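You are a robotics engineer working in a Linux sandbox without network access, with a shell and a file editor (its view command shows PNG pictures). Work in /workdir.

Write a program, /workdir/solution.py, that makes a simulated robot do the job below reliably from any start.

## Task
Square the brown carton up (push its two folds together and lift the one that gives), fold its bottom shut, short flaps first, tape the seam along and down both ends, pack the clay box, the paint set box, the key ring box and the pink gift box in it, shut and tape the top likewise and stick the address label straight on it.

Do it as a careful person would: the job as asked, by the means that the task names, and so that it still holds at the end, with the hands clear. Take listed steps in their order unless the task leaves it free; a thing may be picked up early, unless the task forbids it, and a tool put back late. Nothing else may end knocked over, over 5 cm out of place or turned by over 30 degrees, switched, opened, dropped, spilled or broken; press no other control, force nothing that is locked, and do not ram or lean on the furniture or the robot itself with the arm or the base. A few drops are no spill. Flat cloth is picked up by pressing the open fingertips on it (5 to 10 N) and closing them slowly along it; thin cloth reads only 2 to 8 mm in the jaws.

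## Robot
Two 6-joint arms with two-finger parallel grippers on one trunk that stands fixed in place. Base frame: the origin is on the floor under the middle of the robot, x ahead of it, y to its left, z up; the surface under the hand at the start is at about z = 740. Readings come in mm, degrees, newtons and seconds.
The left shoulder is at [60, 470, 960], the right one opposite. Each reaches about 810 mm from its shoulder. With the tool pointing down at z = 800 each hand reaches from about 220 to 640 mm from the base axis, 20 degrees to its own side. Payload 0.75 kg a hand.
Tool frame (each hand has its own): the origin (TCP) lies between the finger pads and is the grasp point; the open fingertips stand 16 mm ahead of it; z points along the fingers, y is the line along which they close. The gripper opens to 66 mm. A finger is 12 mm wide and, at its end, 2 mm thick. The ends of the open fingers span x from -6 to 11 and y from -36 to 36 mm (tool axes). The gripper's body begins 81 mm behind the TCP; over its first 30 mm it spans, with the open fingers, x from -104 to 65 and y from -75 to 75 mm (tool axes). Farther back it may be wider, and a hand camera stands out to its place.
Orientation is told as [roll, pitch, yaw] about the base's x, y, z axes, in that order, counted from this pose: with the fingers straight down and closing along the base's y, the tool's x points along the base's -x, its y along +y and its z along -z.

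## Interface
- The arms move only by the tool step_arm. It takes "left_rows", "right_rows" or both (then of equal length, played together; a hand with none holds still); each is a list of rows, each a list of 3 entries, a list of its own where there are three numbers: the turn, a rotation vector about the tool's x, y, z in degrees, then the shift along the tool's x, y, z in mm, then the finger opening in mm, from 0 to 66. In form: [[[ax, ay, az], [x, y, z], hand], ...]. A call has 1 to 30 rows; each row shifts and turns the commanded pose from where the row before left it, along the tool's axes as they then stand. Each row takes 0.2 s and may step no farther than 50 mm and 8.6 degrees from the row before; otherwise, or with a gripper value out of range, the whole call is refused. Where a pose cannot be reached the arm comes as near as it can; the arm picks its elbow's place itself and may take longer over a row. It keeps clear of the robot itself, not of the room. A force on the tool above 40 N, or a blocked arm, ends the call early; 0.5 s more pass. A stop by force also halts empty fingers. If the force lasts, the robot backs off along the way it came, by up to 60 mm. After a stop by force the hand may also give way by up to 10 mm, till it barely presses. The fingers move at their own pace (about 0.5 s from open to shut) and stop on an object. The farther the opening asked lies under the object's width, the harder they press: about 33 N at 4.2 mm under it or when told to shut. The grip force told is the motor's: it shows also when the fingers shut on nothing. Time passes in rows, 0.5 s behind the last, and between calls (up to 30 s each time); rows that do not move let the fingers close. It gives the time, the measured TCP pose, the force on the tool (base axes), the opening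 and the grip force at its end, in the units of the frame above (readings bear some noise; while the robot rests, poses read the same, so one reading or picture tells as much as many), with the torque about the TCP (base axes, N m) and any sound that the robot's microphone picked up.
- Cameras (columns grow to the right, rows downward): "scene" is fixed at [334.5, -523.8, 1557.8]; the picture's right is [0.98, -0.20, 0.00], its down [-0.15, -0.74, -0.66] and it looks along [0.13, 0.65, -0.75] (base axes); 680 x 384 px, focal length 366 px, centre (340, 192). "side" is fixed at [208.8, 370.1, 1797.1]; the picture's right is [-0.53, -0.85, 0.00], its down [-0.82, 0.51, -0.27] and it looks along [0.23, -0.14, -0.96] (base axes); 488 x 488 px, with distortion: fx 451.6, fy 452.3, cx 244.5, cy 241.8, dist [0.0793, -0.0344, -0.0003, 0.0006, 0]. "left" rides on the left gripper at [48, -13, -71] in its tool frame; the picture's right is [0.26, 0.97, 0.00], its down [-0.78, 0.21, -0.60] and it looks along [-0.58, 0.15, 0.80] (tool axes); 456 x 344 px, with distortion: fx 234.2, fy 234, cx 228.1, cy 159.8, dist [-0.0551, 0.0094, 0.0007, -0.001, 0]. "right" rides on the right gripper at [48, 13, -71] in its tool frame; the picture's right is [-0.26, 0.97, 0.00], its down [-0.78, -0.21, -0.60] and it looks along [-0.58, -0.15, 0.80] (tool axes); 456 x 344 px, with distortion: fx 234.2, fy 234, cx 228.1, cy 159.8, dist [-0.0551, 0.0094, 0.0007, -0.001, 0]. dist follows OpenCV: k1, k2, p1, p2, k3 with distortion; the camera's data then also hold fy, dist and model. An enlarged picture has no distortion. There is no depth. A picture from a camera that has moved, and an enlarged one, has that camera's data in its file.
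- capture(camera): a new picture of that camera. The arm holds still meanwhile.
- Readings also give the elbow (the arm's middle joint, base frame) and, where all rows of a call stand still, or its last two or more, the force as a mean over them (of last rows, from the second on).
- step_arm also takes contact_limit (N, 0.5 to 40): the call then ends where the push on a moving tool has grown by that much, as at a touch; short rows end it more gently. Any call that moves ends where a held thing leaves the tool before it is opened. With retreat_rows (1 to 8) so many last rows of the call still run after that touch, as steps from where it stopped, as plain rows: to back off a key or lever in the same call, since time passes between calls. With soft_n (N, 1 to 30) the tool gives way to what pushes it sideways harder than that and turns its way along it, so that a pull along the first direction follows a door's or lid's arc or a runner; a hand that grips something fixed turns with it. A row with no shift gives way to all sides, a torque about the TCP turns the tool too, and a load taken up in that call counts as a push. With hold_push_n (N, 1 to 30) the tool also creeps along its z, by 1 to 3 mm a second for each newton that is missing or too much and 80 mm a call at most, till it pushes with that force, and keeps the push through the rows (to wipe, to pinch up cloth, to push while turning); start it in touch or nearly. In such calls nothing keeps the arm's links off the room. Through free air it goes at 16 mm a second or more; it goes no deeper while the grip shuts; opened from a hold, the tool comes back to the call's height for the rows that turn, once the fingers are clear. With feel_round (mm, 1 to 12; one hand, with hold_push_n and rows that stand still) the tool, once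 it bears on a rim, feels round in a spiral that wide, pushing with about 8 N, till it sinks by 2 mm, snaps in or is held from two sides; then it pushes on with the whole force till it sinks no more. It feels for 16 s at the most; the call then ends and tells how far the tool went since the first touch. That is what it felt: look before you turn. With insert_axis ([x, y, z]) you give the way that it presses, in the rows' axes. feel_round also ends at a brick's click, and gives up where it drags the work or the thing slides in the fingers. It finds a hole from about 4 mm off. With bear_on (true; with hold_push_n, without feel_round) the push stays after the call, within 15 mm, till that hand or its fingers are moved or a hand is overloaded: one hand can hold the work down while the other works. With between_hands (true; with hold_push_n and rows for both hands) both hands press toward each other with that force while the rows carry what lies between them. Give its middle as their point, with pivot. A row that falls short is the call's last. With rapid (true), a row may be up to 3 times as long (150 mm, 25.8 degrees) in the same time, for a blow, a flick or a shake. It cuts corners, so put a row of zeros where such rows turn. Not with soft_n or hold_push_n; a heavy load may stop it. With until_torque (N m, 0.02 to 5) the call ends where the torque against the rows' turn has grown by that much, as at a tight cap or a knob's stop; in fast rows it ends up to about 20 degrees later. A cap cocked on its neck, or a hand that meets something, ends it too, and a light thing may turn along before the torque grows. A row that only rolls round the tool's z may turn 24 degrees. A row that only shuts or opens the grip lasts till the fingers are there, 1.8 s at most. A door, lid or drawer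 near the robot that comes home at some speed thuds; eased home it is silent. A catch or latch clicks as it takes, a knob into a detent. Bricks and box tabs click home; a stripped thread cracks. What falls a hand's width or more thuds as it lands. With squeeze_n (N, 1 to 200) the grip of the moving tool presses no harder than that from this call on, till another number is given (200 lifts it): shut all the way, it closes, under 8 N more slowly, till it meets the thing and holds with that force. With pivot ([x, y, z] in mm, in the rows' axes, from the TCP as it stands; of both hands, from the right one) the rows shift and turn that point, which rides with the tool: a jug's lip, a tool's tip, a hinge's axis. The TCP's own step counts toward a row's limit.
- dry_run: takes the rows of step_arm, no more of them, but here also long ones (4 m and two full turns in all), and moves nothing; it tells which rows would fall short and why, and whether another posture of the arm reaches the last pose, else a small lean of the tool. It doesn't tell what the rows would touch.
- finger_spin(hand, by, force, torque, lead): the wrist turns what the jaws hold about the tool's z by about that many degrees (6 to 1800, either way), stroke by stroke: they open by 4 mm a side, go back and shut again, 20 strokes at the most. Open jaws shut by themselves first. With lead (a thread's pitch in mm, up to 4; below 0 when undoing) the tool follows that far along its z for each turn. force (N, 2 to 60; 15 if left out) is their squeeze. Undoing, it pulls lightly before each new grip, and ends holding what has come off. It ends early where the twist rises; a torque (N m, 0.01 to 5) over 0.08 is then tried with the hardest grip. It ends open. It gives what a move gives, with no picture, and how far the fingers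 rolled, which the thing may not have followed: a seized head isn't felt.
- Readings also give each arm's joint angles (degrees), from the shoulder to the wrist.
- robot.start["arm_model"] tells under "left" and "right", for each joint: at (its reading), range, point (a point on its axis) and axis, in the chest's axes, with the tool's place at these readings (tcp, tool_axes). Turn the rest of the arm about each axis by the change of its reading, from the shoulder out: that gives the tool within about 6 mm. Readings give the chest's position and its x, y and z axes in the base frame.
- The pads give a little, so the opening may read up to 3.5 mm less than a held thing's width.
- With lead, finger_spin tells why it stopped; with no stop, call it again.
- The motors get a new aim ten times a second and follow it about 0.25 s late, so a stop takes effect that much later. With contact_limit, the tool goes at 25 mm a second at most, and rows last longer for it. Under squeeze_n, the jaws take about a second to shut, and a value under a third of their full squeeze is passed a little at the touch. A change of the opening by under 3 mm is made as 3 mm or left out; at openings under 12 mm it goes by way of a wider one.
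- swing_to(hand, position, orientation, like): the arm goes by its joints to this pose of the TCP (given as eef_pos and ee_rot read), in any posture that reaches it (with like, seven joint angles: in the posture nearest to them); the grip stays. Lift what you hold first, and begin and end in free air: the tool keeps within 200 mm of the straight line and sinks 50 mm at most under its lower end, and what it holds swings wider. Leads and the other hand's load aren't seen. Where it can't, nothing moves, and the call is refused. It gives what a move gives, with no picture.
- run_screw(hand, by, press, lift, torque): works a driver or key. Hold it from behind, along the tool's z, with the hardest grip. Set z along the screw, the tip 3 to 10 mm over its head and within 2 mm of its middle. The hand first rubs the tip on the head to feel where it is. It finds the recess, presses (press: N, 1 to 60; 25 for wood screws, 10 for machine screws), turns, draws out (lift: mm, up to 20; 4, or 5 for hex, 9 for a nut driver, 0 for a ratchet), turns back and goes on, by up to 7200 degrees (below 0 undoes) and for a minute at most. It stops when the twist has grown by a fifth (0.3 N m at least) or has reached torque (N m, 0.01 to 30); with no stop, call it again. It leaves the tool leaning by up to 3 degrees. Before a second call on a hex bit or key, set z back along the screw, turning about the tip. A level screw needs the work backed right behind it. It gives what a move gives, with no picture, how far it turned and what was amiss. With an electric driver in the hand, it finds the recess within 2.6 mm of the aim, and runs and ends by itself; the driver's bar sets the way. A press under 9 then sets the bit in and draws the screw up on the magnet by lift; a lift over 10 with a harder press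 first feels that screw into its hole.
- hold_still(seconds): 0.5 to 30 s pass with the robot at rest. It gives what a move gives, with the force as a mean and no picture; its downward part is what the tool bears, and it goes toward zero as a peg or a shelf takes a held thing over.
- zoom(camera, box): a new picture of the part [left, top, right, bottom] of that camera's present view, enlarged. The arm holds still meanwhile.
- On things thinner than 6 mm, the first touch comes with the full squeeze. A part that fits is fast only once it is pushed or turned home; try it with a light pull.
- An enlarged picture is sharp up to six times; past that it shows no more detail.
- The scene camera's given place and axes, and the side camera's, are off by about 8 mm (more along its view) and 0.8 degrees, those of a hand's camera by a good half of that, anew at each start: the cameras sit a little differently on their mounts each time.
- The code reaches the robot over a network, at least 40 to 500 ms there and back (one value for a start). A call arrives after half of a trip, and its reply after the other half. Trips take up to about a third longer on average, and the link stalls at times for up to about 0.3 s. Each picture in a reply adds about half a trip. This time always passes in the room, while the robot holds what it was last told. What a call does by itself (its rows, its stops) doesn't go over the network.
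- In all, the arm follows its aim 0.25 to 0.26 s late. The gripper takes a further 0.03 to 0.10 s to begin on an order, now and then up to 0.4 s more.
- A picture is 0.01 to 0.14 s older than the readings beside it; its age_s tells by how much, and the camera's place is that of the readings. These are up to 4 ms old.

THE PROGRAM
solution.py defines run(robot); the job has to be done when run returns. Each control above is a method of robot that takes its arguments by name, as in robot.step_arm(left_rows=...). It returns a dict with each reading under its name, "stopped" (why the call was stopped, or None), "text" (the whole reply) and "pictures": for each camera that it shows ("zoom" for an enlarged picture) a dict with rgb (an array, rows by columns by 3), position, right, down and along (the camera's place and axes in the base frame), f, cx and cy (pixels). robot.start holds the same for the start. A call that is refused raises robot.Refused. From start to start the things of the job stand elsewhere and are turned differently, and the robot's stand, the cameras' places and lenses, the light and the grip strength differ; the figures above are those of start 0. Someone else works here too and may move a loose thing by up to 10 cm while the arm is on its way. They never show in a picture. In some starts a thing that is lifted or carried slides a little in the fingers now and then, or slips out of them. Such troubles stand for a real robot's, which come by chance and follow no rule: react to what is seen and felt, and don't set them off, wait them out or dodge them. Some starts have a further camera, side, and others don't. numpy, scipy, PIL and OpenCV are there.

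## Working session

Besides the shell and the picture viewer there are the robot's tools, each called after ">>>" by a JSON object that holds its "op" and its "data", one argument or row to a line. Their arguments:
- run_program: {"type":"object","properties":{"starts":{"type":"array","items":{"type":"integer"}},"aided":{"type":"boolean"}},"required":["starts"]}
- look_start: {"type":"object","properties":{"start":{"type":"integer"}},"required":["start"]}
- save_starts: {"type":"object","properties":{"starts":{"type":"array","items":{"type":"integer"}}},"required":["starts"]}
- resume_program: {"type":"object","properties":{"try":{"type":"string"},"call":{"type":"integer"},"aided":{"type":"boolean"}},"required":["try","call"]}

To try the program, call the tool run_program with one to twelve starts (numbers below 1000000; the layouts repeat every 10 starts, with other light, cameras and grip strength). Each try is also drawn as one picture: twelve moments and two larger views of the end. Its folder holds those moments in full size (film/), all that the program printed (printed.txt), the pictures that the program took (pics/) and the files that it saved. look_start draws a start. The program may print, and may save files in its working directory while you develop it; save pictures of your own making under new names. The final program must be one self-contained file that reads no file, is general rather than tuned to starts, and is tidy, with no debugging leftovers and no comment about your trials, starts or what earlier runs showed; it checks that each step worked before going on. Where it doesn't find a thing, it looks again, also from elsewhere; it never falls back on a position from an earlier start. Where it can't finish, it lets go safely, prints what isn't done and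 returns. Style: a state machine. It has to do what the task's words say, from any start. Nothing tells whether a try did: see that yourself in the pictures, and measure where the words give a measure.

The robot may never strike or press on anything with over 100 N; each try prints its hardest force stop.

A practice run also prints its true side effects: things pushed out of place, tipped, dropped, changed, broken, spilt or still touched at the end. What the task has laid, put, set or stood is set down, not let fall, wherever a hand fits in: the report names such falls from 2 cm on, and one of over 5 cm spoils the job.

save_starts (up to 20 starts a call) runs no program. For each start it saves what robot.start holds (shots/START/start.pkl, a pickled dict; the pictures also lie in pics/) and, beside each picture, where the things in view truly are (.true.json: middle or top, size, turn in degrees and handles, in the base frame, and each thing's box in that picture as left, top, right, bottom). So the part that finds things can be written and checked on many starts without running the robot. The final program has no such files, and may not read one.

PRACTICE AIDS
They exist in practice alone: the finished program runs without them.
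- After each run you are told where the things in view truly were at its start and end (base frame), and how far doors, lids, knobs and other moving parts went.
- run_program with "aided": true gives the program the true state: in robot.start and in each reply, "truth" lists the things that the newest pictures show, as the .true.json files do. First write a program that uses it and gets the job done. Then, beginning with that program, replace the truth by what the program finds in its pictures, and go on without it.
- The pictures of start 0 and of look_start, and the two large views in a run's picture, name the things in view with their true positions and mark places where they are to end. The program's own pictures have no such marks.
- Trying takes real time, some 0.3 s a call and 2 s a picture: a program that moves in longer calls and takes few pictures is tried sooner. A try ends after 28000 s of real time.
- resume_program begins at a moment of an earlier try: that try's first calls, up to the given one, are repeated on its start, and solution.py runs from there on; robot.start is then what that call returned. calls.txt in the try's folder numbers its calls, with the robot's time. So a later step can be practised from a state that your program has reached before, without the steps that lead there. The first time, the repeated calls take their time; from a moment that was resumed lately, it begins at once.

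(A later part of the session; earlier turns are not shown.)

```bash
cd /workdir/dev; cat src/d_see.py
```

```text
# ------------------------------------------------------------------------------------------------------ vision
# A shape is an array of solids. A solid is a slanted block: a corner and the three edges that leave it.

CORNERS = np.array([[i, j, k] for i in (0, 1) for j in (0, 1) for k in (0, 1)], float)
EDGES = np.array([(a, b) for a in CORNERS for b in CORNERS if (b - a).sum() == 1 and (b >= a).all()])


def solid(low, high):
    return np.vstack([low, np.diag(np.subtract(high, low))]).astype(float)


def posed(shape, origin, R):
    shape = np.asarray(shape) @ R.T
    shape[:, 0] += origin
    return shape


def points_of(shape, which, where):
    return shape[which, 0] + np.einsum('nk,nkd->nd', where, shape[which, 1:])


def struck(shape, eye, points):
    """Whether the ray from the eye through each point meets the shape."""
    inverses = np.linalg.inv(shape[:, 1:])
    start = np.einsum('sd,sdk->sk', eye - shape[:, 0], inverses)[:, None]
    along = (points - eye) @ inverses + 1e-12
    a, b = -start / along, (1 - start) / along
    near, far = np.minimum(a, b).max(2), np.maximum(a, b).min(2)
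    return ((near < far) & (far > 0)).any(0)


def outline(shape, eye, step):
    """Points of the shape's outline as seen from the eye: solid, place in it, outward direction."""
    which, where, along = [], [], []
    for i, block in enumerate(shape):
        for a, b in EDGES:
            edge = (b - a) @ block[1:]
            count = int(norm(edge) / step)
            if count:
                which.append(np.full(count, i))
                where.append(a + np.outer((np.arange(count) + .5) / count, b - a))
                along.append(np.tile(edge, (count, 1)))
    which, where = np.concatenate(which), np.vstack(where)
    points = points_of(shape, which, where)
    out = np.cross(np.vstack(along), points - eye)
    out /= norm(out, axis=1)[:, None] + 1e-9
    ahead, behind = (struck(shape, eye, points + out * .3 * sign) | struck(shape, eye, points + out * 4 * sign)
                     for sign in (1, -1))
    rim = ahead != behind
    return which[rim], where[rim], np.where(ahead[:, None], -out, out)[rim]


def ramp(value, low, high):
    return np.clip((value - low) / (high - low), 0, 1)


class View:
    """A picture with its camera's place, and its colours balanced on what is grey in it."""

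    def __init__(self, camera, picture):
        self.camera = camera
        self.focus = vec(picture['f'], picture.get('fy', picture['f']))
        self.centre = vec(picture['cx'], picture['cy'])
        self.lens = picture.get('dist')
        u, _, v = np.linalg.svd(np.column_stack([picture[k] for k in ('right', 'down', 'along')]))
        self.told = self.pose = Pose(np.array(picture['position'], float), u @ v)
        rgb = cv2.GaussianBlur(picture['rgb'].astype(np.float32), (0, 0), .7) + 1
        sample = rgb[::4, ::4].reshape(-1, 3)
        share = sample / sample.sum(1, keepdims=True)
        grey = (np.ptp(share, axis=1) < .085) & (sample.mean(1) > 60) & (sample.max(1) < 245)
        if grey.mean() > .05:
            rgb /= 3 * np.median(share[grey], 0).astype(np.float32)
        self.light = rgb.mean(2)
        self.red, self.green, self.blue = np.moveaxis(rgb / (3 * self.light[..., None]), 2, 0)
        self.blind = np.zeros(self.light.shape, np.uint8)
        self.ground = np.median(sample.mean(1)[sample.mean(1) > 60])
        self.inks = {}

    def project(self, points, pose=None):
        pose = pose or self.pose
        v = (points - pose.p) @ pose.R
        xy = v[..., :2] / np.maximum(v[..., 2:], 1)
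        if self.lens is not None:
            k1, k2, p1, p2, k3 = self.lens
            r2 = np.minimum((xy ** 2).sum(-1, keepdims=True), 3)
            skew = 2 * (xy[..., :1] * p2 + xy[..., 1:] * p1)
            xy = xy * (1 + r2 * (k1 + r2 * (k2 + r2 * k3)) + skew) + r2 * vec(p2, p1)
        return xy * self.focus + self.centre

    def on_plane(self, pixels, z):
        """Where the rays through these pixels come to the height z."""
        K = np.array([[self.focus[0], 0, self.centre[0]], [0, self.focus[1], self.centre[1]], [0, 0, 1]])
        xy = cv2.undistortPoints(np.asarray(pixels, float).reshape(-1, 1, 2), K, self.lens).reshape(-1, 2)
        rays = np.column_stack([xy, np.ones(len(xy))]) @ self.pose.R.T
        return self.pose.p + rays * ((z - self.pose.p[2]) / np.minimum(rays[:, 2:], -1e-6))

    def cover(self, points):
        """Blind the part of the picture behind the hull of these points."""
        points = points[(points - self.pose.p) @ self.pose.R[:, 2] > 8]
        if len(points) > 2:
            cv2.fillConvexPoly(self.blind, cv2.convexHull(np.clip(self.project(points), -4e3, 4e3).astype(np.int32)), 1)

    def ink(self, colour):
        """How well each pixel has the colour, from 0 to 1; not a number where that cannot be told."""
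        if colour not in self.inks:
            self.inks[colour] = np.where(self.blind, np.nan, colour(self)).astype(np.float32)
        return self.inks[colour]

    def sample(self, colour, pixels):
        flat = (pixels - .5).astype(np.float32).reshape(len(pixels), -1, 2)
        ink = cv2.remap(self.ink(colour), flat[..., 0], flat[..., 1], cv2.INTER_LINEAR, borderValue=np.nan)
        return ink.reshape(pixels.shape[:-1])

    def edges(self, shape, colour, reach, step):
        """For the outline's points: the colour's nearest border within `reach` mm across the outline."""
        which, where, out = outline(shape, self.pose.p, step)
        points = points_of(shape, which, where)
        pixels = self.project(points)
        across = self.project(points + out) - pixels
        scale = norm(across, axis=1) + 1e-9
        across /= scale[:, None]
        pace = max(.5, reach * np.median(scale) / 40) if len(points) else 1
        span = int(max(reach * np.median(scale), 2.5) / pace) if len(points) else 1
        offsets = np.arange(-span - 6, span + 7) * pace
        seen = np.isfinite(self.sample(colour, pixels[:, None] + offsets[[span, span + 12], None] * across[:, None])).all(1)
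        ink = self.sample(colour, pixels[:, None] + offsets[:, None] * across[:, None])
        drop = np.nan_to_num((ink[:, 3:-9] - ink[:, 9:-3]) * (ink[:, 12:] < .45) * (ink[:, :-12] > .4))
        offsets = offsets[6:-6]
        best = (drop * np.exp(-.5 * (offsets / offsets[-1]) ** 2)).argmax(1)
        peak = drop[np.arange(len(drop)), best]
        weights = np.maximum(drop - .5 * peak[:, None], 0) * (np.abs(np.arange(len(offsets)) - best[:, None]) < 6)
        borders = pixels + across * ((weights @ offsets) / (weights.sum(1) + 1e-9))[:, None]
        found = peak > .3
        return Edges(which[found], where[found], borders[found], (across / scale[:, None])[found], (seen | found).sum())


class Edges(NamedTuple):
    which: np.ndarray
    where: np.ndarray
    pixels: np.ndarray
    across: np.ndarray  # mm outward for a pixel to the right and one down
    expected: int


class Fit(NamedTuple):
    x: np.ndarray
    doubt: np.ndarray  # how far off each number may be
    share: float  # of the outline in view, the part that lies on a border of the colour
    count: int  # the number of outline points in that part


def kraft(view):
    warm = view.red - view.blue
    return np.where((view.light < 52) & (warm < .1), np.nan, ramp(warm, .02, .14))


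def search(views, model, starts, colour, reach, pace):
    """The best of the starts, each shifted in its first two numbers (x, y) over a grid."""
    ticks = np.arange(-int(reach / pace), int(reach / pace) + 1) * pace
    shifts = np.stack(np.meshgrid(ticks, ticks, [0.]), -1).reshape(-1, 1, 3)
    best = (-np.inf, None)
    for x in starts:
        shape, score = model(x), 0
        for view in views:
            which, where, out = outline(shape, view.pose.p, 2 * pace)
            points = points_of(shape, which, where) + shifts
            inside, outside = (view.sample(colour, view.project(points + out * sign * pace)) for sign in (-1, 1))
            score = score + np.nansum(inside - .5, 1) + np.nansum(.5 - outside, 1) + np.nansum(inside * (1 - outside), 1)
        i = int(np.argmax(score))
        if score[i] > best[0]:
            best = (score[i], x + np.append(shifts[i, 0, :2], np.zeros(len(x) - 2)))
    return best[1]


def fit(views, model, x, spread, colour, reaches=(16, 9, 5, 3, 3), step=7, cameras=None, marks=None):
    """Lay the outline of model(x) on the colour's borders in all views, starting from x, which may be off by spread.

    With cameras(x), x moves the cameras too; marks() then gives further misses to make small."""
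    x, spread = np.array(x, float), np.array(spread, float)
    likely = x.copy()
    cameras = cameras or (lambda _: [view.pose for view in views])

    def misses(x):
        shape = model(x)
        return np.concatenate([((view.project(points_of(shape, e.which, e.where), pose) - e.pixels) * e.across).sum(1)
                               for view, pose, e in zip(views, cameras(x), edges)] + ([marks()] if marks else []))

    for reach in reaches:
        for view, pose in zip(views, cameras(x)):
            view.pose = pose
        edges = [view.edges(model(x), colour, reach, step) for view in views]
        miss, noise = misses(x), max(.6, reach / 5)
        slopes = np.column_stack([(misses(x + h) - miss) / 1e-3 for h in np.diag(spread * 1e-3)])
        change, pull = np.zeros(len(x)), (likely - x) / spread
        for loose in (4, 2, 1, 1, 1):
            weights = 1 / (1 + ((miss + slopes @ change) / (noise * loose)) ** 2) ** 1.5 / (3 * noise) ** 2
            normal = slopes.T @ (slopes * weights[:, None]) + np.eye(len(x))
            change = np.linalg.solve(normal, pull - slopes.T @ (weights * miss))
        x += change * spread
    for view, pose in zip(views, cameras(x)):
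        view.pose = pose
    count = int((np.abs(misses(x)[:sum(len(e.which) for e in edges)]) < 2).sum())
    doubt = np.sqrt(np.diag(np.linalg.inv(normal))) * spread
    return Fit(x, doubt, count / max(1, sum(e.expected for e in edges)), count)


# ------------------------------------------------------------------------------------------ the things' shapes

LENGTH, WIDTH, CARD, FLAP = 220., 150., 3.5, 75.  # the carton inside, its card, its flaps
HINGES = (47., 50.5)  # of the short and the long flaps, from the middle of the walls


def tube(skew, upper=(0, 0, 0, 0), lower=(0, 0, 0, 0)):
    """The carton round the middle of its front wall, with x toward its left end, y out of that wall, z along the tube.

    `skew` is 90 when it is square; the flaps (left, back, right, front) are folded inward by the angles given."""
    side = WIDTH * vec(-cos(skew), -sin(skew), 0)
    corners = [X * LENGTH / 2, X * LENGTH / 2 + side, side - X * LENGTH / 2, -X * LENGTH / 2]
    shape = []
    for i, corner in enumerate(corners):
        run, hinge = corners[(i + 1) % 4] - corner, HINGES[i % 2]
        along = unit(run)
        out = vec(-along[1], along[0], 0)
        shape.append((corner - Z * hinge, run, Z * 2 * hinge, out * CARD))
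        for up, fold in ((Z, upper[i]), (-Z, lower[i])):
            face = (out * cos(fold) + up * sin(fold)) * CARD
            shape.append((corner + along * 3 + up * hinge + (out * CARD - face) / 2, run - along * 6,
                          (up * cos(fold) - out * sin(fold)) * FLAP, face))
    return np.array(shape)


LYING, UPTURNED, UPRIGHT = 'lying', 'upturned', 'upright'
WAIST = {UPTURNED: TABLE + 126, UPRIGHT: TABLE + 52.5}


class Carton:
    """Where the carton is and how it is folded.

    x, y: the middle of its plan or, while it lies, of the wall that it lies on. t points along its length to the left
    end, w across it to the back. The flaps are the upper ones (left, back, right, front), folded inward."""

    def __init__(self, stance, x, y, heading, skew=90., *flaps):
        self.stance, self.heading, self.skew, self.flaps = stance, heading, skew, flaps or (0, 0, 0, 0)
        self.numbers = vec(x, y, heading, skew, *self.flaps)
        self.centre, self.t, self.w = vec(x, y, 0), rot(Z, heading) @ X, rot(Z, heading) @ -Y
        if stance != LYING:
            self.short_hinge, self.long_hinge = (WAIST[stance] + hinge for hinge in HINGES)
            self.top = self.long_hinge + 2

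    def point(self, s, w, z):
        return self.centre + self.t * s + self.w * w + Z * z

    def folded(self, *flaps, skew=None):
        return Carton(self.stance, *self.numbers[:3], skew or self.skew, *flaps)

    def toward(self, other, share):
        return Carton(self.stance, *(self.numbers + (other.numbers - self.numbers) * share))

    @property
    def shape(self):
        if self.stance == LYING:
            return posed(tube(self.skew), self.point(0, 0, TABLE + CARD), np.column_stack([self.t, -Z, -self.w]))
        origin = self.point(WIDTH / 2 * cos(self.skew), -WIDTH / 2 * sin(self.skew), WAIST[self.stance])
        return posed(tube(self.skew, self.flaps, [90 * (self.stance == UPRIGHT)] * 4), origin, rot(Z, self.heading))

    @property
    def block(self):
        return bounds(self.shape, self.heading)


def bounds(shape, yaw):
    """The upright block round a shape, down to the table."""
    corners = (shape[:, :1] + CORNERS @ shape[:, 1:]).reshape(-1, 3) @ rot(Z, yaw)
    low, high = np.append(corners[:, :2].min(0), TABLE), corners.max(0)
    return Block(rot(Z, yaw) @ (low + high) / 2, high - low, yaw)


def lying_carton(x):
    return Carton(LYING, *x).shape


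def green_over(view):
    return view.green - (view.red + view.blue) / 2


def blue(view):
    return ramp(view.blue - view.red, .03, .11)


def green(view):
    return ramp(green_over(view), .025, .07)


def pink(view):
    warm = view.red - view.blue
    return ramp(-green_over(view) - .2 * warm, .015, .04) * ramp(warm, 0, .04)


def red(view):
    return ramp(view.red - view.green - .6 * (view.green - view.blue), .12, .26)


def white(view):
    return ramp(view.light / view.ground, 1.2, 1.6) * ramp(-np.abs(green_over(view)), -.05, -.03) * (1 - blue(view))


def white_and_orange(view):
    warm = view.red - view.blue
    return np.maximum(white(view), ramp(-green_over(view), .01, .035) * ramp(warm, .17, .22) * (1 - pink(view)))


def brightness(view):
    return view.light


def warmth(view):
    return np.where(view.light < 22, np.nan, view.red - view.blue)


def amber(view):
    return ramp(warmth(view), .23, .31)


def disc(centre, radius, thickness=1):
    bar = [solid((-radius, -.2 * radius, -thickness), (radius, .2 * radius, 0))]
    return np.vstack([posed(bar, centre, rot(Z, angle)) for angle in np.arange(0, 180, 22.5)])


def box(size):
    return np.array([solid(vec(*size) * vec(-.5, -.5, 0), vec(*size) * vec(.5, .5, 1))])


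class Kind(NamedTuple):
    """A thing that lies flat: its shape in its colour, the height of its origin, and the headings it may have."""
    shape: np.ndarray
    colour: object
    height: float
    headings: range

    def at(self, x):
        """x: the origin's x and y, the heading, the origin's height."""
        return posed(self.shape, vec(x[0], x[1], x[3]), rot(Z, x[2]))


CLAY, PAINT, KEYS, GIFT = 'clay box', 'paint set box', 'key ring box', 'pink gift box'
LABEL, GUN, BOARD = 'address label', 'tape gun', 'board'
SIZES = {CLAY: (100, 50, 32), PAINT: (105, 40, 28), KEYS: (62, 44, 24), GIFT: (50, 50, 36), LABEL: (114, 76, .5)}
KINDS = {name: Kind(box(SIZES[name]), colour, TABLE + 9, range(0, 180, 12))
         for name, colour in ((PAINT, blue), (KEYS, green), (GIFT, pink))}
KINDS[CLAY] = Kind(np.array([solid((-50, -25, 31), (50, 25, 32))]), white_and_orange, TABLE + 9, range(0, 180, 12))
KINDS[BOARD] = Kind(box((330, 200, 9)), kraft, TABLE, range(0, 180, 6))
KINDS[LABEL] = Kind(box(SIZES[LABEL]), white, TABLE + 75, range(-60, 61, 10))
# The gun's frame: the origin in the handle where it is gripped, x toward the roller, y toward the roll.
HANDLE, ROLLER = solid((-100, -11, -13.5), (25, 10, 13.5)), vec(190, -33.5, 0)
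KINDS[GUN] = Kind(np.vstack([[HANDLE], disc(vec(85.5, 26, 25), 37)]), red, TABLE + 29, range(-60, 61, 6))
HANDLE_AND_TAPE = np.vstack([[HANDLE, [(133, 51, -24), (46, -90, 0), (0, 0, 48), (1, .5, 0)]],
                             disc(vec(85.5, 26, 24), 53.5, 48), disc(ROLLER + Z * 24, 12, 48)])


def hanging_label(x):
    """x: the held edge's x and y, the heading, the held edge's height, and by how much the free end droops."""
    edge, shape = vec(x[0], x[1], x[3]), []
    for share in (.2, .65, .95, 1.05):
        R = rot(Z, x[2]) @ rot(Y, 24 + x[4] * share)
        shape.append(posed([solid((0, -38, -.5), (28.5, 38, 0))], edge, R)[0])
        edge = edge + R[:, 0] * 28.5
    return np.array(shape)


def locate(views, name, near, reach):
    """Find a thing within reach of a point."""
    kind = KINDS[name]
    x = search(views, kind.at, [vec(*near[:2], a, kind.height) for a in kind.headings], kind.colour, reach, 7)
    return fit(views, kind.at, x, (15, 15, 12, 3), kind.colour, (12, 8, 5, 3, 3), step=5)


def locate_carton(views, guesses):
    """Find the carton near one of several guesses, which all have the same stance."""
    stance = guesses[0].stance

    def model(x):
        return Carton(stance, *x).shape

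    starts = [guess.numbers + np.eye(8)[2] * turn for guess in guesses for turn in (0, -8, 8, -18, 18)]
    spread = (15, 15, 8, 10, .1, .1, .1, .1) if stance == LYING else (15, 15, 8, 8, 20, 20, 20, 20)
    return fit(views, model, search(views, model, starts, kraft, 130, 9), spread, kraft, (16, 12, 8, 5, 3, 3))


def room_taken(name, x):
    """The block that a thing takes up; the label's includes its feeder."""
    whole = {LABEL: [solid((-57, -60, 0), (86, 60, 1))], GUN: [solid((-101, -46, 0), (206, 80, 29))]}
    return bounds(posed(whole.get(name, KINDS[name].shape), vec(x[0], x[1], x[3]), rot(Z, x[2])), x[2])
```

```bash
cd /workdir/dev; cat src/e_rig.py src/f_hands.py off.py
```

```text
# --------------------------------------------------------------------------------------- the robot as a whole

PARKED = {side: Pose(vec(330, -MIRROR[side] * 440, 1060), DOWN, 66) for side in SIDES}
GATES = {1: vec(28, 0, 84, 30, 15, -30), -1: vec(28, 0, 104, -20, -15, 20)}
TIP_CORNERS = np.array([(8, 32.4, 16), (8, -32.4, 16)])


def nudged(pose, error):
    """The pose turned and shifted along its own axes by six numbers."""
    return Pose(pose.p + pose.R @ error[3:], pose.R @ from_rotvec(error[:3]))


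class Rig(Arms):
    """The arms with their cameras and with what they know to be in the way."""

    def __init__(self, robot):
        super().__init__(robot)
        start = robot.start
        self.fixed = {name: View(name, picture) for name, picture in start['pictures'].items() if name not in SIDES}
        self.camera_error = {name: np.zeros(6) for name in start['pictures']}
        self.mount = {}
        for side in SIDES:
            R = Rotation.from_euler('xyz', start[side + '_ee_rot'], degrees=True).as_matrix() @ DOWN
            camera = View(side, start['pictures'][side]).told
            self.mount[side] = Pose(R.T @ (camera.p - start[side + '_eef_pos']), R.T @ camera.R)
        self.obstacles = {}

    def blocks(self, but=()):
        return ROOM + [block for name, block in self.obstacles.items() if name not in but]

    def space(self, side, jaw):
        return Space(self.arm[side], self.arm[OTHER[side]], self.blocks(), jaw)

    def go_posture(self, side, q, jaw=None, step=42, turn=7.5):
        """Go through free air to a posture with the wrist bent as it is now."""
        arm = self.arm[side]
        jaw = arm.jaw if jaw is None else jaw
        for tries_left in (2, 1, 0):
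            try:
                if arm.adrift:
                    self.swing(side, arm.posture)
                way = self.space(side, max(jaw, arm.jaw)).way(arm.posture, q)
                return self.play({side: joint_path(arm, way, jaw, step, turn)})
            except Stopped:
                if not tries_left or arm.has_dropped:
                    raise
                step, turn = step / 2, turn / 1.5

    def bend_wrist(self, side, bent, **pace):
        """Have the wrist bent down (1) or up (-1). It swings through its stretched posture high over the table."""
        if self.arm[side].posture[4] * bent < 0:
            self.go_posture(side, GATES[-bent], **pace)
            self.swing(side, GATES[bent])

    def go(self, side, pose, bent=1):
        postures = self.arm[side].postures(pose, bent, margin=2)
        if not postures:
            raise Unreachable(f'the {side} hand cannot reach {pose.p.round()}')
        self.bend_wrist(side, bent)
        self.go_posture(side, postures[0], pose.jaw)

    def camera_pose(self, view):
        """Where the view's camera truly was."""
        pose = view.told
        if view.camera in SIDES:
            arm, mount = self.arm[view.camera], self.mount[view.camera]
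            tool = arm.at(view.reading + arm.offset)
            pose = Pose(tool.p + tool.R @ mount.p, tool.R @ mount.R)
        return nudged(pose, self.camera_error[view.camera])

    def prepared(self, view):
        """The view with its camera put right and the robot's own parts blinded out."""
        if view.camera in SIDES:
            arm, mount = self.arm[view.camera], self.mount[view.camera]
            R = view.told.R @ mount.R.T
            view.reading = nearest(inverse(arm.side, Pose(view.told.p - R @ mount.p, R)) or [arm.reading], arm.reading)
        view.pose = self.camera_pose(view)
        for arm in self.arm.values():
            pose = arm.pose
            halo = vec(1, 1, 1) * (2 * CORNERS - 1)[:, None] * (1.5 if arm.side == view.camera else 4)
            for finger in fingers(arm.opening):
                view.cover((finger + halo).reshape(-1, 3) @ pose.R.T + pose.p)
            if arm.side != view.camera:
                centres, radii, _ = arm_balls(arm.side, arm.q, arm.opening, EMPTY)
                ring = np.array([view.pose.R @ vec(cos(a), sin(a), 0) for a in range(0, 360, 30)])
                for centre, radius in zip(centres[12:], radii[12:]):
                    view.cover(centre + ring * (radius + 3))
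        return view

    def picture(self, camera):
        return self.prepared(View(camera, self.call('capture', camera=camera)['pictures'][camera]))

    def close_ups(self, point, size):
        """Enlarged pictures of the fixed cameras round a point, from those that have it in view."""
        views = []
        for name, whole in self.fixed.items():
            pose = self.camera_pose(whole)
            middle, corner = whole.project(point, pose), whole.light.shape[::-1]
            half = whole.focus[0] * size / 2 / norm(point - pose.p)
            if (middle > 0).all() and (middle < corner).all():
                box = np.concatenate([np.maximum(middle - half, 0), np.minimum(middle + half, corner)])
                reply = self.call('zoom', camera=name, box=[int(v) for v in box])
                views.append(self.prepared(View(name, reply['pictures']['zoom'])))
        return views

    def viewpoint(self, side, point, bearing, slope, spin, distance):
        """The pose whose camera sees the point from this bearing and slope, a little above its picture's middle."""
        gaze = -(rot(Z, bearing) @ vec(cos(slope), 0, sin(slope)))
        camera = axes_zy(gaze, rot(Z, bearing) @ -X + Z * 1e-3) @ rot(Z, spin) @ rot(X, -13)
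        R = camera @ self.mount[side].R.T
        return Pose(point - gaze * distance - R @ self.mount[side].p, R, 66)

    def look(self, side, point, bearing, slope, distance):
        """A picture of the point by the hand's camera, from as near the given side as the arm can get; or none."""
        arm, space = self.arm[side], self.space(side, 66)
        for turned in (0, 20, -20, 45, -45):
            poses = [self.viewpoint(side, point, bearing + turned, slope, spin, distance) for spin in range(-180, 180, 15)]
            postures = [q for pose in poses for q in arm.postures(pose, 1, 10)
                        if q[2] > 45 and (space.room(q) > (25, 0)).all()]
            if postures:
                self.bend_wrist(side, 1)
                self.go_posture(side, nearest(postures, arm.postures(PARKED[side], 1)[0]), 66)
                return [self.picture(side)]
        return []

    def park(self, *sides):
        for side in sides:
            self.go(side, PARKED[side])

    def fingertips(self, side, views):
        """Pixels of the open fingertips' corners. The fingers are what stays dark in all of a hand's pictures."""
        bright = cv2.resize(np.max([view.light for view in views], 0), None, fx=4, fy=4, interpolation=cv2.INTER_CUBIC)
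        pixels = []
        for corner in TIP_CORNERS:
            tip, root = views[0].project(np.array([corner, corner * vec(0, 1.4, -1.2)]), self.mount[side])
            window = np.mgrid[-130:130, -130:130].reshape(2, -1).T + (tip * 4).astype(int)
            light = bright[window[:, 1], window[:, 0]]
            dark = (window[light < np.percentile(light, 5) + 28] + .5) / 4
            ahead = dark @ unit(tip - root)
            pixels.append(dark[ahead > ahead.max() - .5].mean(0))
        return np.array(pixels)

    def fit_errors(self, views, carton):
        """Fit the errors of the arms and the cameras, together with the place of the flat carton."""
        own = {side: [view for view in views if view.camera == side] for side in SIDES}
        tips = {side: self.fingertips(side, own[side]) for side in SIDES}

        def cameras(x):
            self.left.offset, self.left.seat, self.right.offset, self.right.seat, *errors = x[3:].reshape(-1, 6)
            self.camera_error = dict(zip(self.camera_error, errors))
            return [self.camera_pose(view) for view in views]

        def marks():
            misses = [own[side][0].project(TIP_CORNERS, nudged(self.mount[side], self.camera_error[side])) - tips[side]
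                      for side in SIDES]
            return np.tile(np.ravel(misses) * .4, 30)

        spread = np.concatenate([(30, 30, 3)] + [(1, 1, 1, 2.5, 2.5, 3), (.4, .4, .01, 5, 4, 3)] * 2 + [
            (.35, .35, .35, 4, 4, 5) if name in SIDES else (.8, .8, .8, 8, 8, 12) for name in self.camera_error])
        result = fit(views, lambda x: lying_carton((*x[:3], 2)), np.append(carton[:3], np.zeros(len(spread) - 3)),
                     spread, kraft, (45, 35, 25, 16, 10, 6, 4, 3), cameras=cameras, marks=marks)
        for arm in self.arm.values():
            arm.adopt()
        return result


# ------------------------------------------------------------------------------ where the hands go on the carton

CHISEL_EDGES = vec(0, -2, 16), vec(0, -33, 16)


def raised(side, pose, height, lean=15):
    """The pose with its fingertips higher, leaning toward the shoulder to stay in reach."""
    tip = pose.p + pose.R @ TIP
    return placed(tip + Z * height, rot(np.cross(Z, SHOULDER[side] - tip), lean) @ pose.R, pose.jaw, ZERO)


def pressers(carton, push, lift=0, came_from=None):
    """Both hands' open fingertips on the flat carton; they lean into the way that they have come."""
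    R, poses = rot(Z, carton.heading - 90) @ DOWN, []
    for s in (30, -180):
        way = carton.point(s, 0, 0) - (came_from or carton).point(s, 0, 0)
        poses.append(placed(carton.point(s, 0, TABLE + 9 + lift), R, 66, way * 3 / max(norm(way), 8) - Z * push))
    return poses


def chisels(carton, angle, aside, off=0., lifts=(0., 0.), effort=1.):
    """The left fingers, shut, at the fold on the table; one right finger in the notch of the fold that rises."""
    def by_angle(angles, values):
        return np.interp(angle, angles, values)

    square = rot(Z, carton.heading - 90)
    along = carton.t * by_angle((20, 35, 60, 90, 104, 115), (17, 9, 6, 2.5, 2, 0)) * effort
    down = Z * by_angle((15, 35, 60, 90, 130), (0, 3, 9, 14, 12)) * effort
    notch = carton.point(-LENGTH / 2 - WIDTH * cos(angle) - 1.5 * sin(angle) - off, aside,
                         TABLE + CARD + WIDTH * sin(angle) + lifts[1])
    return (placed(carton.point(LENGTH / 2 + off, aside, TABLE + by_angle((20, 30, 60), (2.5, 5.5, 9.5)) + lifts[0]),
                   square @ rot(X, -by_angle((65, 100), (28, 41))) @ DOWN, 0, -along, spot=CHISEL_EDGES[0]),
            placed(notch, square @ rot(X, by_angle((8, 45, 90), (15, 40, 45))) @ DOWN, 66, along - down,
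                   spot=CHISEL_EDGES[1]))


def opening_path(flat, goal, aside, angles, lifts=(0., 0.)):
    """The chisels at each angle, while the carton is taken from where it lay to the goal."""
    start = max(34, flat.skew)
    return [chisels(flat.toward(goal, ramp(angle, start, start + 38)), angle, aside, 0, lifts) for angle in angles]


def on_flap(hinge, out, angle, radius, off):
    """A point `off` outside a flap that is folded inward by the angle; `out` is its wall's outward direction."""
    return hinge + out * (off * cos(angle) - radius * sin(angle)) + Z * (radius * cos(angle) + off * sin(angle))


def end_holders(carton, skew, jaw):
    """Both hands round the short flaps, their tips on the end walls, which they turn to the skew."""
    R = rot(Z, skew - 90) @ axes_zx(leaning(-carton.w, 13), -carton.w)
    return [placed(carton.point(end * (LENGTH + CARD) / 2, 0, carton.short_hinge - 6), R, jaw) for end in (1, -1)]


def straddlers(carton, inside, depth, jaw=66):
    """Both hands astride the end walls, their middles `inside` them and their tips `depth` under the hinges."""
    R = axes_zx(leaning(-carton.w, 13 if carton.flaps[3] > -30 else 20), -carton.w)
    return [placed(carton.point(end * (LENGTH / 2 - inside), 18, carton.short_hinge - depth), R, jaw) for end in (1, -1)]


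def folder(carton, side, angle, radius=50, off=0, push=0):
    """A hand's shut fingertips on a long flap: the left ones on the back flap, the right ones on the front flap."""
    out, lean = carton.w * -MIRROR[side], np.interp(angle, (0, 90), (29, 42))
    R = axes_zy(leaning(carton.t * -MIRROR[side], 25) * cos(lean) - out * sin(lean), carton.w)
    point = on_flap(carton.point(-15, 0, carton.long_hinge) + out * 76.75, out, angle, radius, off + 5.5)
    return placed(point, R, 0, -push * (out * cos(angle) + Z * sin(angle)))


def seam_holder(carton, aside, height, push=0):
    """The open left hand with a fingertip on each long flap."""
    return placed(carton.point(42, aside, carton.top + height), axes_zx(leaning(carton.t, 35), carton.t), 66, -Z * push)


def top_holder(carton, height, push=0):
    """The shut left fingers on the middle of the taped carton, from behind, clear of the gun."""
    way = rot(Z, -66) @ carton.t
    return placed(carton.point(-5, 15, carton.top + height), axes_zx(leaning(way, 42), way), 0, -Z * push)


def flippers(carton, z, turn, pitch, off=0, push=8):
    """The shut left fingers as a pivot on the back wall; the open right ones on the front wall turn the carton."""
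    w = carton.w
    R = rot(w, turn - 160) @ axes_zx(w, -Z)
    return (placed(carton.point(0, 82.5 + off, z), axes_zx(-w - .75 * carton.t - .6 * Z, -Z), 0, -w * push),
            placed(carton.point(0, -78.5 - off - 6 * sin(pitch), z), R @ rot(Y, -pitch * np.sign(R[2, 0])), 66, w * push))


def spreaders(carton, angle, radius=52, push=0):
    """Both hands' open fingertips on the inside of the long flaps."""
    return [placed(on_flap(carton.point(0, 75 * side, carton.long_hinge), out, angle, radius, -7),
                   axes_zx(leaning(out, np.interp(angle, (-60, 0), (30, 22))), -carton.w), 66,
                   push * (out * cos(angle) + Z * sin(angle)))
            for side in (1, -1) for out in [carton.w * side]]


# ------------------------------------------------------------------------------------- the tape gun and the label

NIP = vec(0, 0, 8)  # where the gun's handle lies between the pads
GUN_BALLS = np.array([(190, -28, 0, 36), (157, -18, 0, 38), (84, 25, 0, 66), (14, 0, 0, 30), (-86, 0, 0, 24)], float)
GUN_MASS, GUN_CENTRE = .66, vec(70, 16.5, -3)
GUN_UP = vec(5, 10, 80, 84, 60, -95)  # a posture on the way to the gates in which the gun keeps hanging


class Grasp(NamedTuple):
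    """How the gun sits in the hand: turned about the pads' axis, slid along and into the jaws, and prising them open."""
    slant: float = 83.
    slid: float = -2.
    deep: float = -11.
    give: float = 0.

    @property
    def gun(self):
        R = rot(Y, self.slant) @ np.column_stack([Z, -Y, X]) @ rot(Z, self.give)
        return Pose(NIP - R @ vec(self.slid, 0, self.deep), R)

    def point(self, in_gun):
        return self.gun.p + in_gun @ self.gun.R.T

    def hand(self, roller, R, push=ZERO):
        """The hand's pose for the gun's roller at a point, with the gun's axes R."""
        return placed(roller, R @ self.gun.R.T, 0, push, spot=self.point(ROLLER))


PICK = Grasp(86, 0, -15)


def propping(place, home, grasp, lift):
    """The gun is too long to be lifted level, so it is reared up with its roller on the table until it hangs."""
    here, start = (vec(x, y, TABLE) + rot(Z, yaw) @ ROLLER for x, y, yaw in (place[:3], home[:3]))
    stages = np.array([(0, 0, place[2], *(here - start)[:2]), (16, -3, -21, -21, -42), (37, 16, -24, -37, -58),
                       (53, 41, -32, -51, -63), (73, 62, -33, -65, -66)])
    path = []
    for stage in np.linspace(0, 4, 21):
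        pitch, roll, turn, dx, dy = (np.interp(stage, range(5), column) for column in stages.T)
        R = rot(Z, turn) @ rot(Y, pitch) @ rot(X, roll)
        lowest = np.append(-12.5 * unit(R[2, :2] - (1e-3, 0)), -29)
        path.append(grasp.hand(start + vec(dx, dy, lift * min(1, 3 * stage) - R[2] @ lowest), R))
    return path


def taping(carton, grasp, s, height, lean, push=ZERO, roll=0, aside=0):
    """The roller over the seam; the gun leans toward the left end, and when it leans far it is square to the end walls."""
    yaw = (carton.skew - 90) * ramp(abs(lean), 30, 50)
    R = rot(carton.t, roll) @ rot(Z, yaw) @ axes_zx(-carton.w, leaning(carton.t, lean))
    return grasp.hand(carton.point(s, aside, carton.top + height), R, push)


def label_holder(edge, heading, slope, jaw):
    """The right fingers round the end of a label that leaves its edge with this heading and slopes down."""
    R = rot(Z, heading) @ rot(Y, slope)
    return placed(edge + R @ vec(11, -8, 0), axes_zy(R @ rot(Z, 30) @ X, R @ Z), jaw)

"""offline helpers: load a run's recorded views"""
import glob,pickle,time,sys,itertools,os,json
exec(''.join(open(f).read() for f in sorted(glob.glob('/workdir/dev/src/[a-y]_*.py'))))
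np.set_printoptions(precision=2,suppress=True,linewidth=200)
def records(d):
    out=[]
    with open(d+'/views.pkl','rb') as f:
        while True:
            try: r=pickle.load(f)
            except EOFError: break
            out.append(r)
    return out
def rundir(run,st): return glob.glob(f'/workdir/runs/{run:03d}_start{st}')[0]
def rig_of(d):
    class Rb: start=pickle.load(open(d+'/start.pkl','rb'))
    return Rig(Rb)
def view_of(g,r):
    p=dict(r['pic']); p['rgb']=cv2.imdecode(p['rgb'],1)
    for a in g.arm.values(): a.read(r['reply'])
    v=g.prepared(View(r['camera'],p)); v.rgb=p['rgb']; v.n=r['n']; v.truth={t['name']:t for t in r['truth']}; return v
def draw(v,shapes=(),pts=(),blind=True,scale=1,step=4):
    im=np.dstack([v.light*3*c for c in (v.blue,v.green,v.red)]).clip(0,255).astype(np.uint8)
    if blind: im[v.blind>0,0]=160
    im=cv2.resize(im,None,fx=scale,fy=scale,interpolation=cv2.INTER_CUBIC)
    cols=[(0,255,0),(255,0,255),(0,255,255),(255,255,0),(0,0,255)]
    for i,sh in enumerate(shapes):
        w,wh,o=outline(sh,v.pose.p,step)
        for u in v.project(points_of(sh,w,wh))*scale:
            if np.abs(u).max()<1e4: cv2.circle(im,(int(u[0]),int(u[1])),0 if scale<1.5 else 1,cols[i%5],-1)
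    for p in pts:
        u=v.project(np.asarray(p,float))*scale; cv2.drawMarker(im,(int(u[0]),int(u[1])),(0,0,255),0,8,1)
    cv2.putText(im,f'{getattr(v,"n","")} {v.camera}',(3,12),0,.45,(0,255,255),1)
    return im
def mosaic(ims,cols,w=456,path='/workdir/pics/m.png'):
    ims=[cv2.resize(im,(w,int(im.shape[0]*w/im.shape[1])),interpolation=cv2.INTER_AREA) for im in ims]; rows=[]
    for i in range(0,len(ims),cols):
        r=ims[i:i+cols]; h=max(x.shape[0] for x in r)
        rows.append(np.hstack([np.pad(x,((0,h-x.shape[0]),(0,0),(0,0))) for x in r]+[np.zeros((h,w,3),np.uint8)]*(cols-len(r))))
    cv2.imwrite(path,np.vstack(rows))
STARTS=list(range(10))+[15,18]
def calibrated(st,run=89):
    d=rundir(run,st); g=rig_of(d); R=records(d); fn=f'/tmp/cal_{run}_{st}.pkl'
    if not os.path.exists(fn):
        V=[view_of(g,r) for r in R if r['state']=='cal']
        T={t['name']:t for r in R for t in r['truth']}['brown carton']
        x0=vec(*T['centre'][:2],T['yaw']+180,2); f=g.fit_errors(V,x0+vec(12,-15,1,0)); print(st,f.x[:3]-x0[:3],round(f.share,2),f.count,g.left.seat,g.right.seat)
        pickle.dump((g.camera_error,{h:(g.arm[h].offset,g.arm[h].seat) for h in SIDES},f.x[:3]),open(fn,'wb'))
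    g.camera_error,off,g.x=pickle.load(open(fn,'rb'))
    for h in SIDES: g.arm[h].offset,g.arm[h].seat=off[h]
    g.T={t['name']:t for r in R for t in r['truth']}
    return g,R
def truth_block(t): 
    s=vec(*t['size']); return posed([solid(-s/2,s/2)],vec(*t['centre']),rot(Z,t['yaw']))
BOXN=['clay box','paint set box','key ring box','pink gift box']
def plain(r):
    p=dict(r['pic']); p['rgb']=cv2.imdecode(p['rgb'],1); v=View(r['camera'],p); v.pose=Pose(*r['pose']); v.blind=cv2.imdecode(r['blind'],0); v.n=r['n']; v.rgb=p['rgb']; v.truth={t['name']:t for t in r['truth']}; v.tool={h:Pose(*x) for h,x in r['tool'].items()}; v.reply=r['reply']; v.state=r['state']; return v
def true_grasp(v):
    t=v.truth['red tape gun']; hand=v.tool[RIGHT]; u=hand.R.T@(vec(*t['centre'])-vec(*t['handles'][0]))
    sl=math.degrees(math.atan2(u[0],u[2])); give=math.degrees(math.atan2(-u[1],math.hypot(u[0],u[2])))-10.25
    G=Grasp(sl,0,0,give).gun.R; nip=G.T@(NIP-(hand.R.T@(vec(*t['centre'])-hand.p)-G@vec(48.5,17,0)))
    return vec(sl,nip[0],nip[2],give,nip[1])
def heat(a,lo,hi): return cv2.applyColorMap((np.nan_to_num(ramp(a,lo,hi))*255).astype(np.uint8),cv2.COLORMAP_TURBO)
```

```bash
cd /workdir/dev; grep -n -E "STATE|grasp|FAILED|NOTE" ../runs/111_start66/log.txt | sed -n 1,70p | cut -c1-220; for s in 60 61 62 63 64 65 66 67 68 69; do echo $s; grep -h "  grasp" ../runs/111_start$s/log.txt | cut -c1-130; done
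```

```text
1:0 STATE calibrate t 0 tries 0
4:46 STATE survey t 86.3 tries 0
19:62 STATE slide t 114.2 tries 0
25:73 STATE slide t 136.2 tries 0
28:79 STATE square t 140.6 tries 0
44:96 STATE slide t 185.3 tries 0
47:102 STATE stand_up t 189.4 tries 0
54:111 STATE true_up t 218.8 tries 0
61:122 STATE true_up t 245.0 tries 0
64:128 STATE crease t 249.9 tries 0
69:134 STATE shut t 270.1 tries 0
81:154 STATE fetch_gun t 308.0 tries 0
89:164 STATE tape_first_end t 338.4 tries 0
92:167    grasp [83.1 -2.8 -9.7  0. ] true [90.2 -0.3 11.8 -0.3  0. ] o 21.8 grip 33.5
97:170   NOTE heard: rip
106:175   NOTE heard: rip
119:182   NOTE heard: rip
131:189 STATE tape_seam t 381.3 tries 0
133:190 FAILED tape_seam Trouble('the tape gun is not to be seen in the hand') 
134:190 STATE recover t 381.3 tries 0
139:195 STATE return_gun t 390.7 tries 0
140:196   NOTE heard: snap
148:203 STATE inspect_tape t 413.2 tries 0
154:217 FAILED inspect_tape Trouble('the tape has gaps') 
155:217 STATE recover t 432.6 tries 0
158:221 STATE shut t 441.8 tries 0
161:227 STATE realign t 446.9 tries 0
167:236 STATE shut t 474.1 tries 0
179:258 STATE fetch_gun t 516.9 tries 0
190:271 STATE tape_first_end t 549.9 tries 0
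193:274    grasp [82.4 -3.4 -8.8  0. ] true [ 82.3   1.1 -10.2  -0.6   1.9] o 21.8 grip 33.2
196:276   NOTE heard: rip
204:280   NOTE heard: rip
220:289   NOTE heard: rip
232:296 STATE tape_seam t 592.6 tries 1
234:298    grasp [83.3 -3.4 -8.8  0. ] true [ 82.7   0.1 -10.7   0.2  -0.3] o 21.8 grip 33.3
235:299   NOTE heard: rip
238:300   NOTE heard: rip, rip
243:303    grasp [83.1 -3.4 -8.8  0. ] true [ 83.   -0.7 -10.9   0.1  -0.8] o 21.8 grip 33.3
245:305   NOTE heard: rip, rip, rip, rip
246:306   NOTE heard: rip, rip, rip
255:311 STATE tape_last_end t 632.1 tries 0
260:314   NOTE heard: rip
270:319   NOTE heard: rip
281:325   NOTE heard: rip
300:336   NOTE heard: snap
306:339 STATE return_gun t 674.8 tries 0
314:347 STATE inspect_tape t 699.5 tries 1
320:361 STATE flip t 718.5 tries 0
331:380 STATE spread t 766.2 tries 0
338:394 STATE spread t 796.1 tries 0
341:400 STATE take_box t 801.3 tries 0
350:410 STATE put_box t 820.5 tries 0
357:419 STATE take_box t 838.0 tries 0
367:430 STATE put_box t 852.9 tries 0
374:439 STATE take_box t 869.8 tries 0
383:449 STATE put_box t 883.9 tries 0
390:458 STATE take_box t 899.8 tries 0
400:470 STATE put_box t 916.0 tries 0
407:479 STATE take_box t 931.1 tries 0
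408:479 STATE true_up t 931.1 tries 0
411:485 STATE crease t 935.8 tries 0
416:491 STATE shut t 957.1 tries 0
428:512 STATE fetch_gun t 997.9 tries 0
437:523 STATE tape_first_end t 1030.2 tries 0
440:526    grasp [82.1 -6.  -9.6  0. ] true [ 81.7  -0.1 -12.    0.2   0.5] o 21.8 grip 33.3
445:529   NOTE heard: rip
449:531   NOTE heard: rip
471:543   NOTE heard: rip
491:554 STATE tape_seam t 1079.0 tries 0
60
179    grasp [ 81.2  -4.9 -12.2   0. ] true [ 81.2  -0.4 -14.    0.8   5.6] o 21.8 grip 21.5
204    grasp [ 82.2  -4.9 -12.2   0. ] true [ 82.   -0.8 -14.2   1.1   4.6] o 21.8 grip 22.4
209    grasp [ 82.3  -4.9 -12.2   0. ] true [ 82.   -0.5 -13.8   0.6   3.4] o 21.8 grip 22.6
434    grasp [ 81.3  -5.  -11.    0. ] true [ 81.4  -1.5 -12.6   0.6   5.7] o 21.8 grip 21.5
468    grasp [ 82.7  -5.  -11.    0. ] true [ 82.7  -5.4 -13.3   1.3   3.9] o 21.8 grip 22.0
473    grasp [ 82.8  -5.  -11.    0. ] true [ 82.7  -6.5 -13.7  -0.1   3.2] o 21.8 grip 22.0
61
205    grasp [ 81.8  -8.1 -11.    0. ] true [ 81.   -0.2 -13.7  -0.3   0.3] o 21.7 grip 29.1
230    grasp [ 82.5  -8.1 -11.    0. ] true [ 80.6  -0.8 -13.4   0.9  -0.2] o 21.7 grip 29.1
235    grasp [ 82.7  -8.1 -11.    0. ] true [ 81.9  -2.2 -13.3   0.3  -0.8] o 21.7 grip 29.1
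495    grasp [ 81.6  -9.7 -16.4   0. ] true [ 81.9  -1.5 -15.4  -0.2  -0.2] o 21.7 grip 28.8
524    grasp [ 81.7  -9.7 -16.4   0. ] true [ 81.5  -2.7 -15.2   0.7  -0.3] o 21.7 grip 29.2
529    grasp [ 81.7  -9.7 -16.4   0. ] true [ 81.8  -3.1 -15.7  -0.7  -1. ] o 21.7 grip 29.2
62
169    grasp [ 81.3  -5.9 -13.3   0. ] true [ 81.7  -1.4 -14.9  -0.    4. ] o 21.6 grip 26.7
195    grasp [ 81.   -5.9 -13.3   0. ] true [ 81.4  -0.8 -15.8   1.    3.4] o 21.6 grip 26.9
200    grasp [ 81.1  -5.9 -13.3   0. ] true [ 80.8  -2.8 -15.7   0.1   3.3] o 21.6 grip 26.9
432    grasp [ 82.1  -7.2 -14.3   0. ] true [ 82.5  -2.6 -14.7   0.3   3.1] o 21.6 grip 26.9
458    grasp [ 82.3  -7.2 -14.3   0. ] true [ 82.4  -1.8 -15.5   1.2   2.3] o 21.6 grip 27.1
463    grasp [ 82.3  -7.2 -14.3   0. ] true [ 82.4  -1.8 -15.6  -0.    3.1] o 21.6 grip 26.9
63
167    grasp [ 81.9 -12.2  -7.6   0. ] true [81.2 -4.5 -8.2  0.1 -1. ] o 21.8 grip 21.0
198    grasp [ 83.6 -12.2  -7.6   0. ] true [82.1 -9.4 -9.2  0.  -1.3] o 21.8 grip 21.0
203    grasp [ 84.5 -12.2  -7.6   0. ] true [ 83.  -10.4  -9.5  -0.6  -2. ] o 21.8 grip 20.7
530    grasp [83.9 -6.  -9.5  0. ] true [84.5  2.3 -7.3 -0.1 -0.1] o 21.8 grip 21.0
570    grasp [87.1 -6.  -9.5  0. ] true [86.8 -5.2 -8.2  0.4 -2.2] o 21.8 grip 20.8
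575    grasp [87.3 -6.  -9.5  0. ] true [87.2 -5.8 -8.4 -0.5 -2.2] o 21.8 grip 21.3
64
168    grasp [ 82.3  -4.8 -14.1   0. ] true [83.   0.9 -9.2  0.4  3.8] o 21.7 grip 33.2
194    grasp [ 81.4  -4.8 -14.1   0. ] true [82.7 -0.  -9.2  1.2  3.2] o 21.7 grip 32.7
199    grasp [ 81.4  -4.8 -14.1   0. ] true [82.8 -0.1 -9.2  0.4  2.8] o 21.7 grip 33.1
298    grasp [ 82.4  -5.3 -10.    0. ] true [81.8 -1.3 -9.3 -0.2  4.4] o 21.7 grip 33.3
322    grasp [83.2 -5.3 -9.9  0. ] true [82.2 -0.  -9.9  0.6  2.8] o 21.7 grip 32.6
327    grasp [ 83.6  -5.3 -10.    0. ] true [82.7  0.2 -9.8  0.3  2.1] o 21.7 grip 33.3
65
183    grasp [ 83.4  -9.4 -11.7   0. ] true [84.4 -3.4 -8.3  0.1  1.5] o 21.6 grip 33.1
208    grasp [ 83.7  -9.4 -11.7   0. ] true [83.8 -2.7 -9.   1.   1.7] o 21.6 grip 33.2
213    grasp [ 83.4  -9.4 -11.7   0. ] true [83.9 -2.1 -9.5  0.6  1.9] o 21.6 grip 32.4
439    grasp [ 84.3  -9.6 -12.7   0. ] true [ 84.7  -4.4 -10.1   0.1   2.1] o 21.6 grip 33.3
466    grasp [ 84.9  -9.6 -12.7   0. ] true [ 84.6  -4.  -10.7   1.1   1.2] o 21.6 grip 33.3
471    grasp [ 85.   -9.6 -12.7   0. ] true [ 84.5  -2.7 -11.1   0.4   1.1] o 21.6 grip 33.2
66
167    grasp [83.1 -2.8 -9.7  0. ] true [90.2 -0.3 11.8 -0.3  0. ] o 21.8 grip 33.5
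274    grasp [82.4 -3.4 -8.8  0. ] true [ 82.3   1.1 -10.2  -0.6   1.9] o 21.8 grip 33.2
298    grasp [83.3 -3.4 -8.8  0. ] true [ 82.7   0.1 -10.7   0.2  -0.3] o 21.8 grip 33.3
303    grasp [83.1 -3.4 -8.8  0. ] true [ 83.   -0.7 -10.9   0.1  -0.8] o 21.8 grip 33.3
526    grasp [82.1 -6.  -9.6  0. ] true [ 81.7  -0.1 -12.    0.2   0.5] o 21.8 grip 33.3
556    grasp [82.2 -6.  -9.6  0. ] true [ 81.5   0.4 -12.1   0.3   0.2] o 21.8 grip 33.2
561    grasp [82.6 -6.  -9.6  0. ] true [ 81.6  -1.3 -12.   -0.3  -1.4] o 21.8 grip 32.9
67
168    grasp [ 81.5  -6.6 -11.6   0. ] true [ 80.8  -0.5 -17.6   0.2   2.6] o 21.8 grip 27.0
192    grasp [ 82.2  -6.6 -11.6   0. ] true [ 80.8  -1.1 -17.1   0.8   1.1] o 21.8 grip 27.7
197    grasp [ 82.1  -6.6 -11.6   0. ] true [ 81.1  -1.5 -16.7  -0.1  -0. ] o 21.8 grip 27.2
453    grasp [ 82.2  -5.  -13.2   0. ] true [ 82.    1.5 -17.9   0.3   2.1] o 21.8 grip 27.1
480    grasp [ 82.6  -5.  -13.2   0. ] true [ 82.3   1.5 -17.7   0.4   0.3] o 21.8 grip 27.0
485    grasp [ 82.3  -5.1 -13.2   0. ] true [ 82.2   0.1 -16.6   0.5   0. ] o 21.8 grip 26.5
68
69
170    grasp [78.9 -2.6 -4.8  0. ] true [ 77.8  -4.3 -12.8   0.1   4. ] o 21.7 grip 24.1
195    grasp [80.  -2.6 -4.8  0. ] true [ 77.6  -6.  -13.9   0.5   2.1] o 21.7 grip 24.0
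200    grasp [80.5 -2.6 -4.8  0. ] true [ 77.9  -6.  -14.   -0.6   3.5] o 21.7 grip 24.1
```

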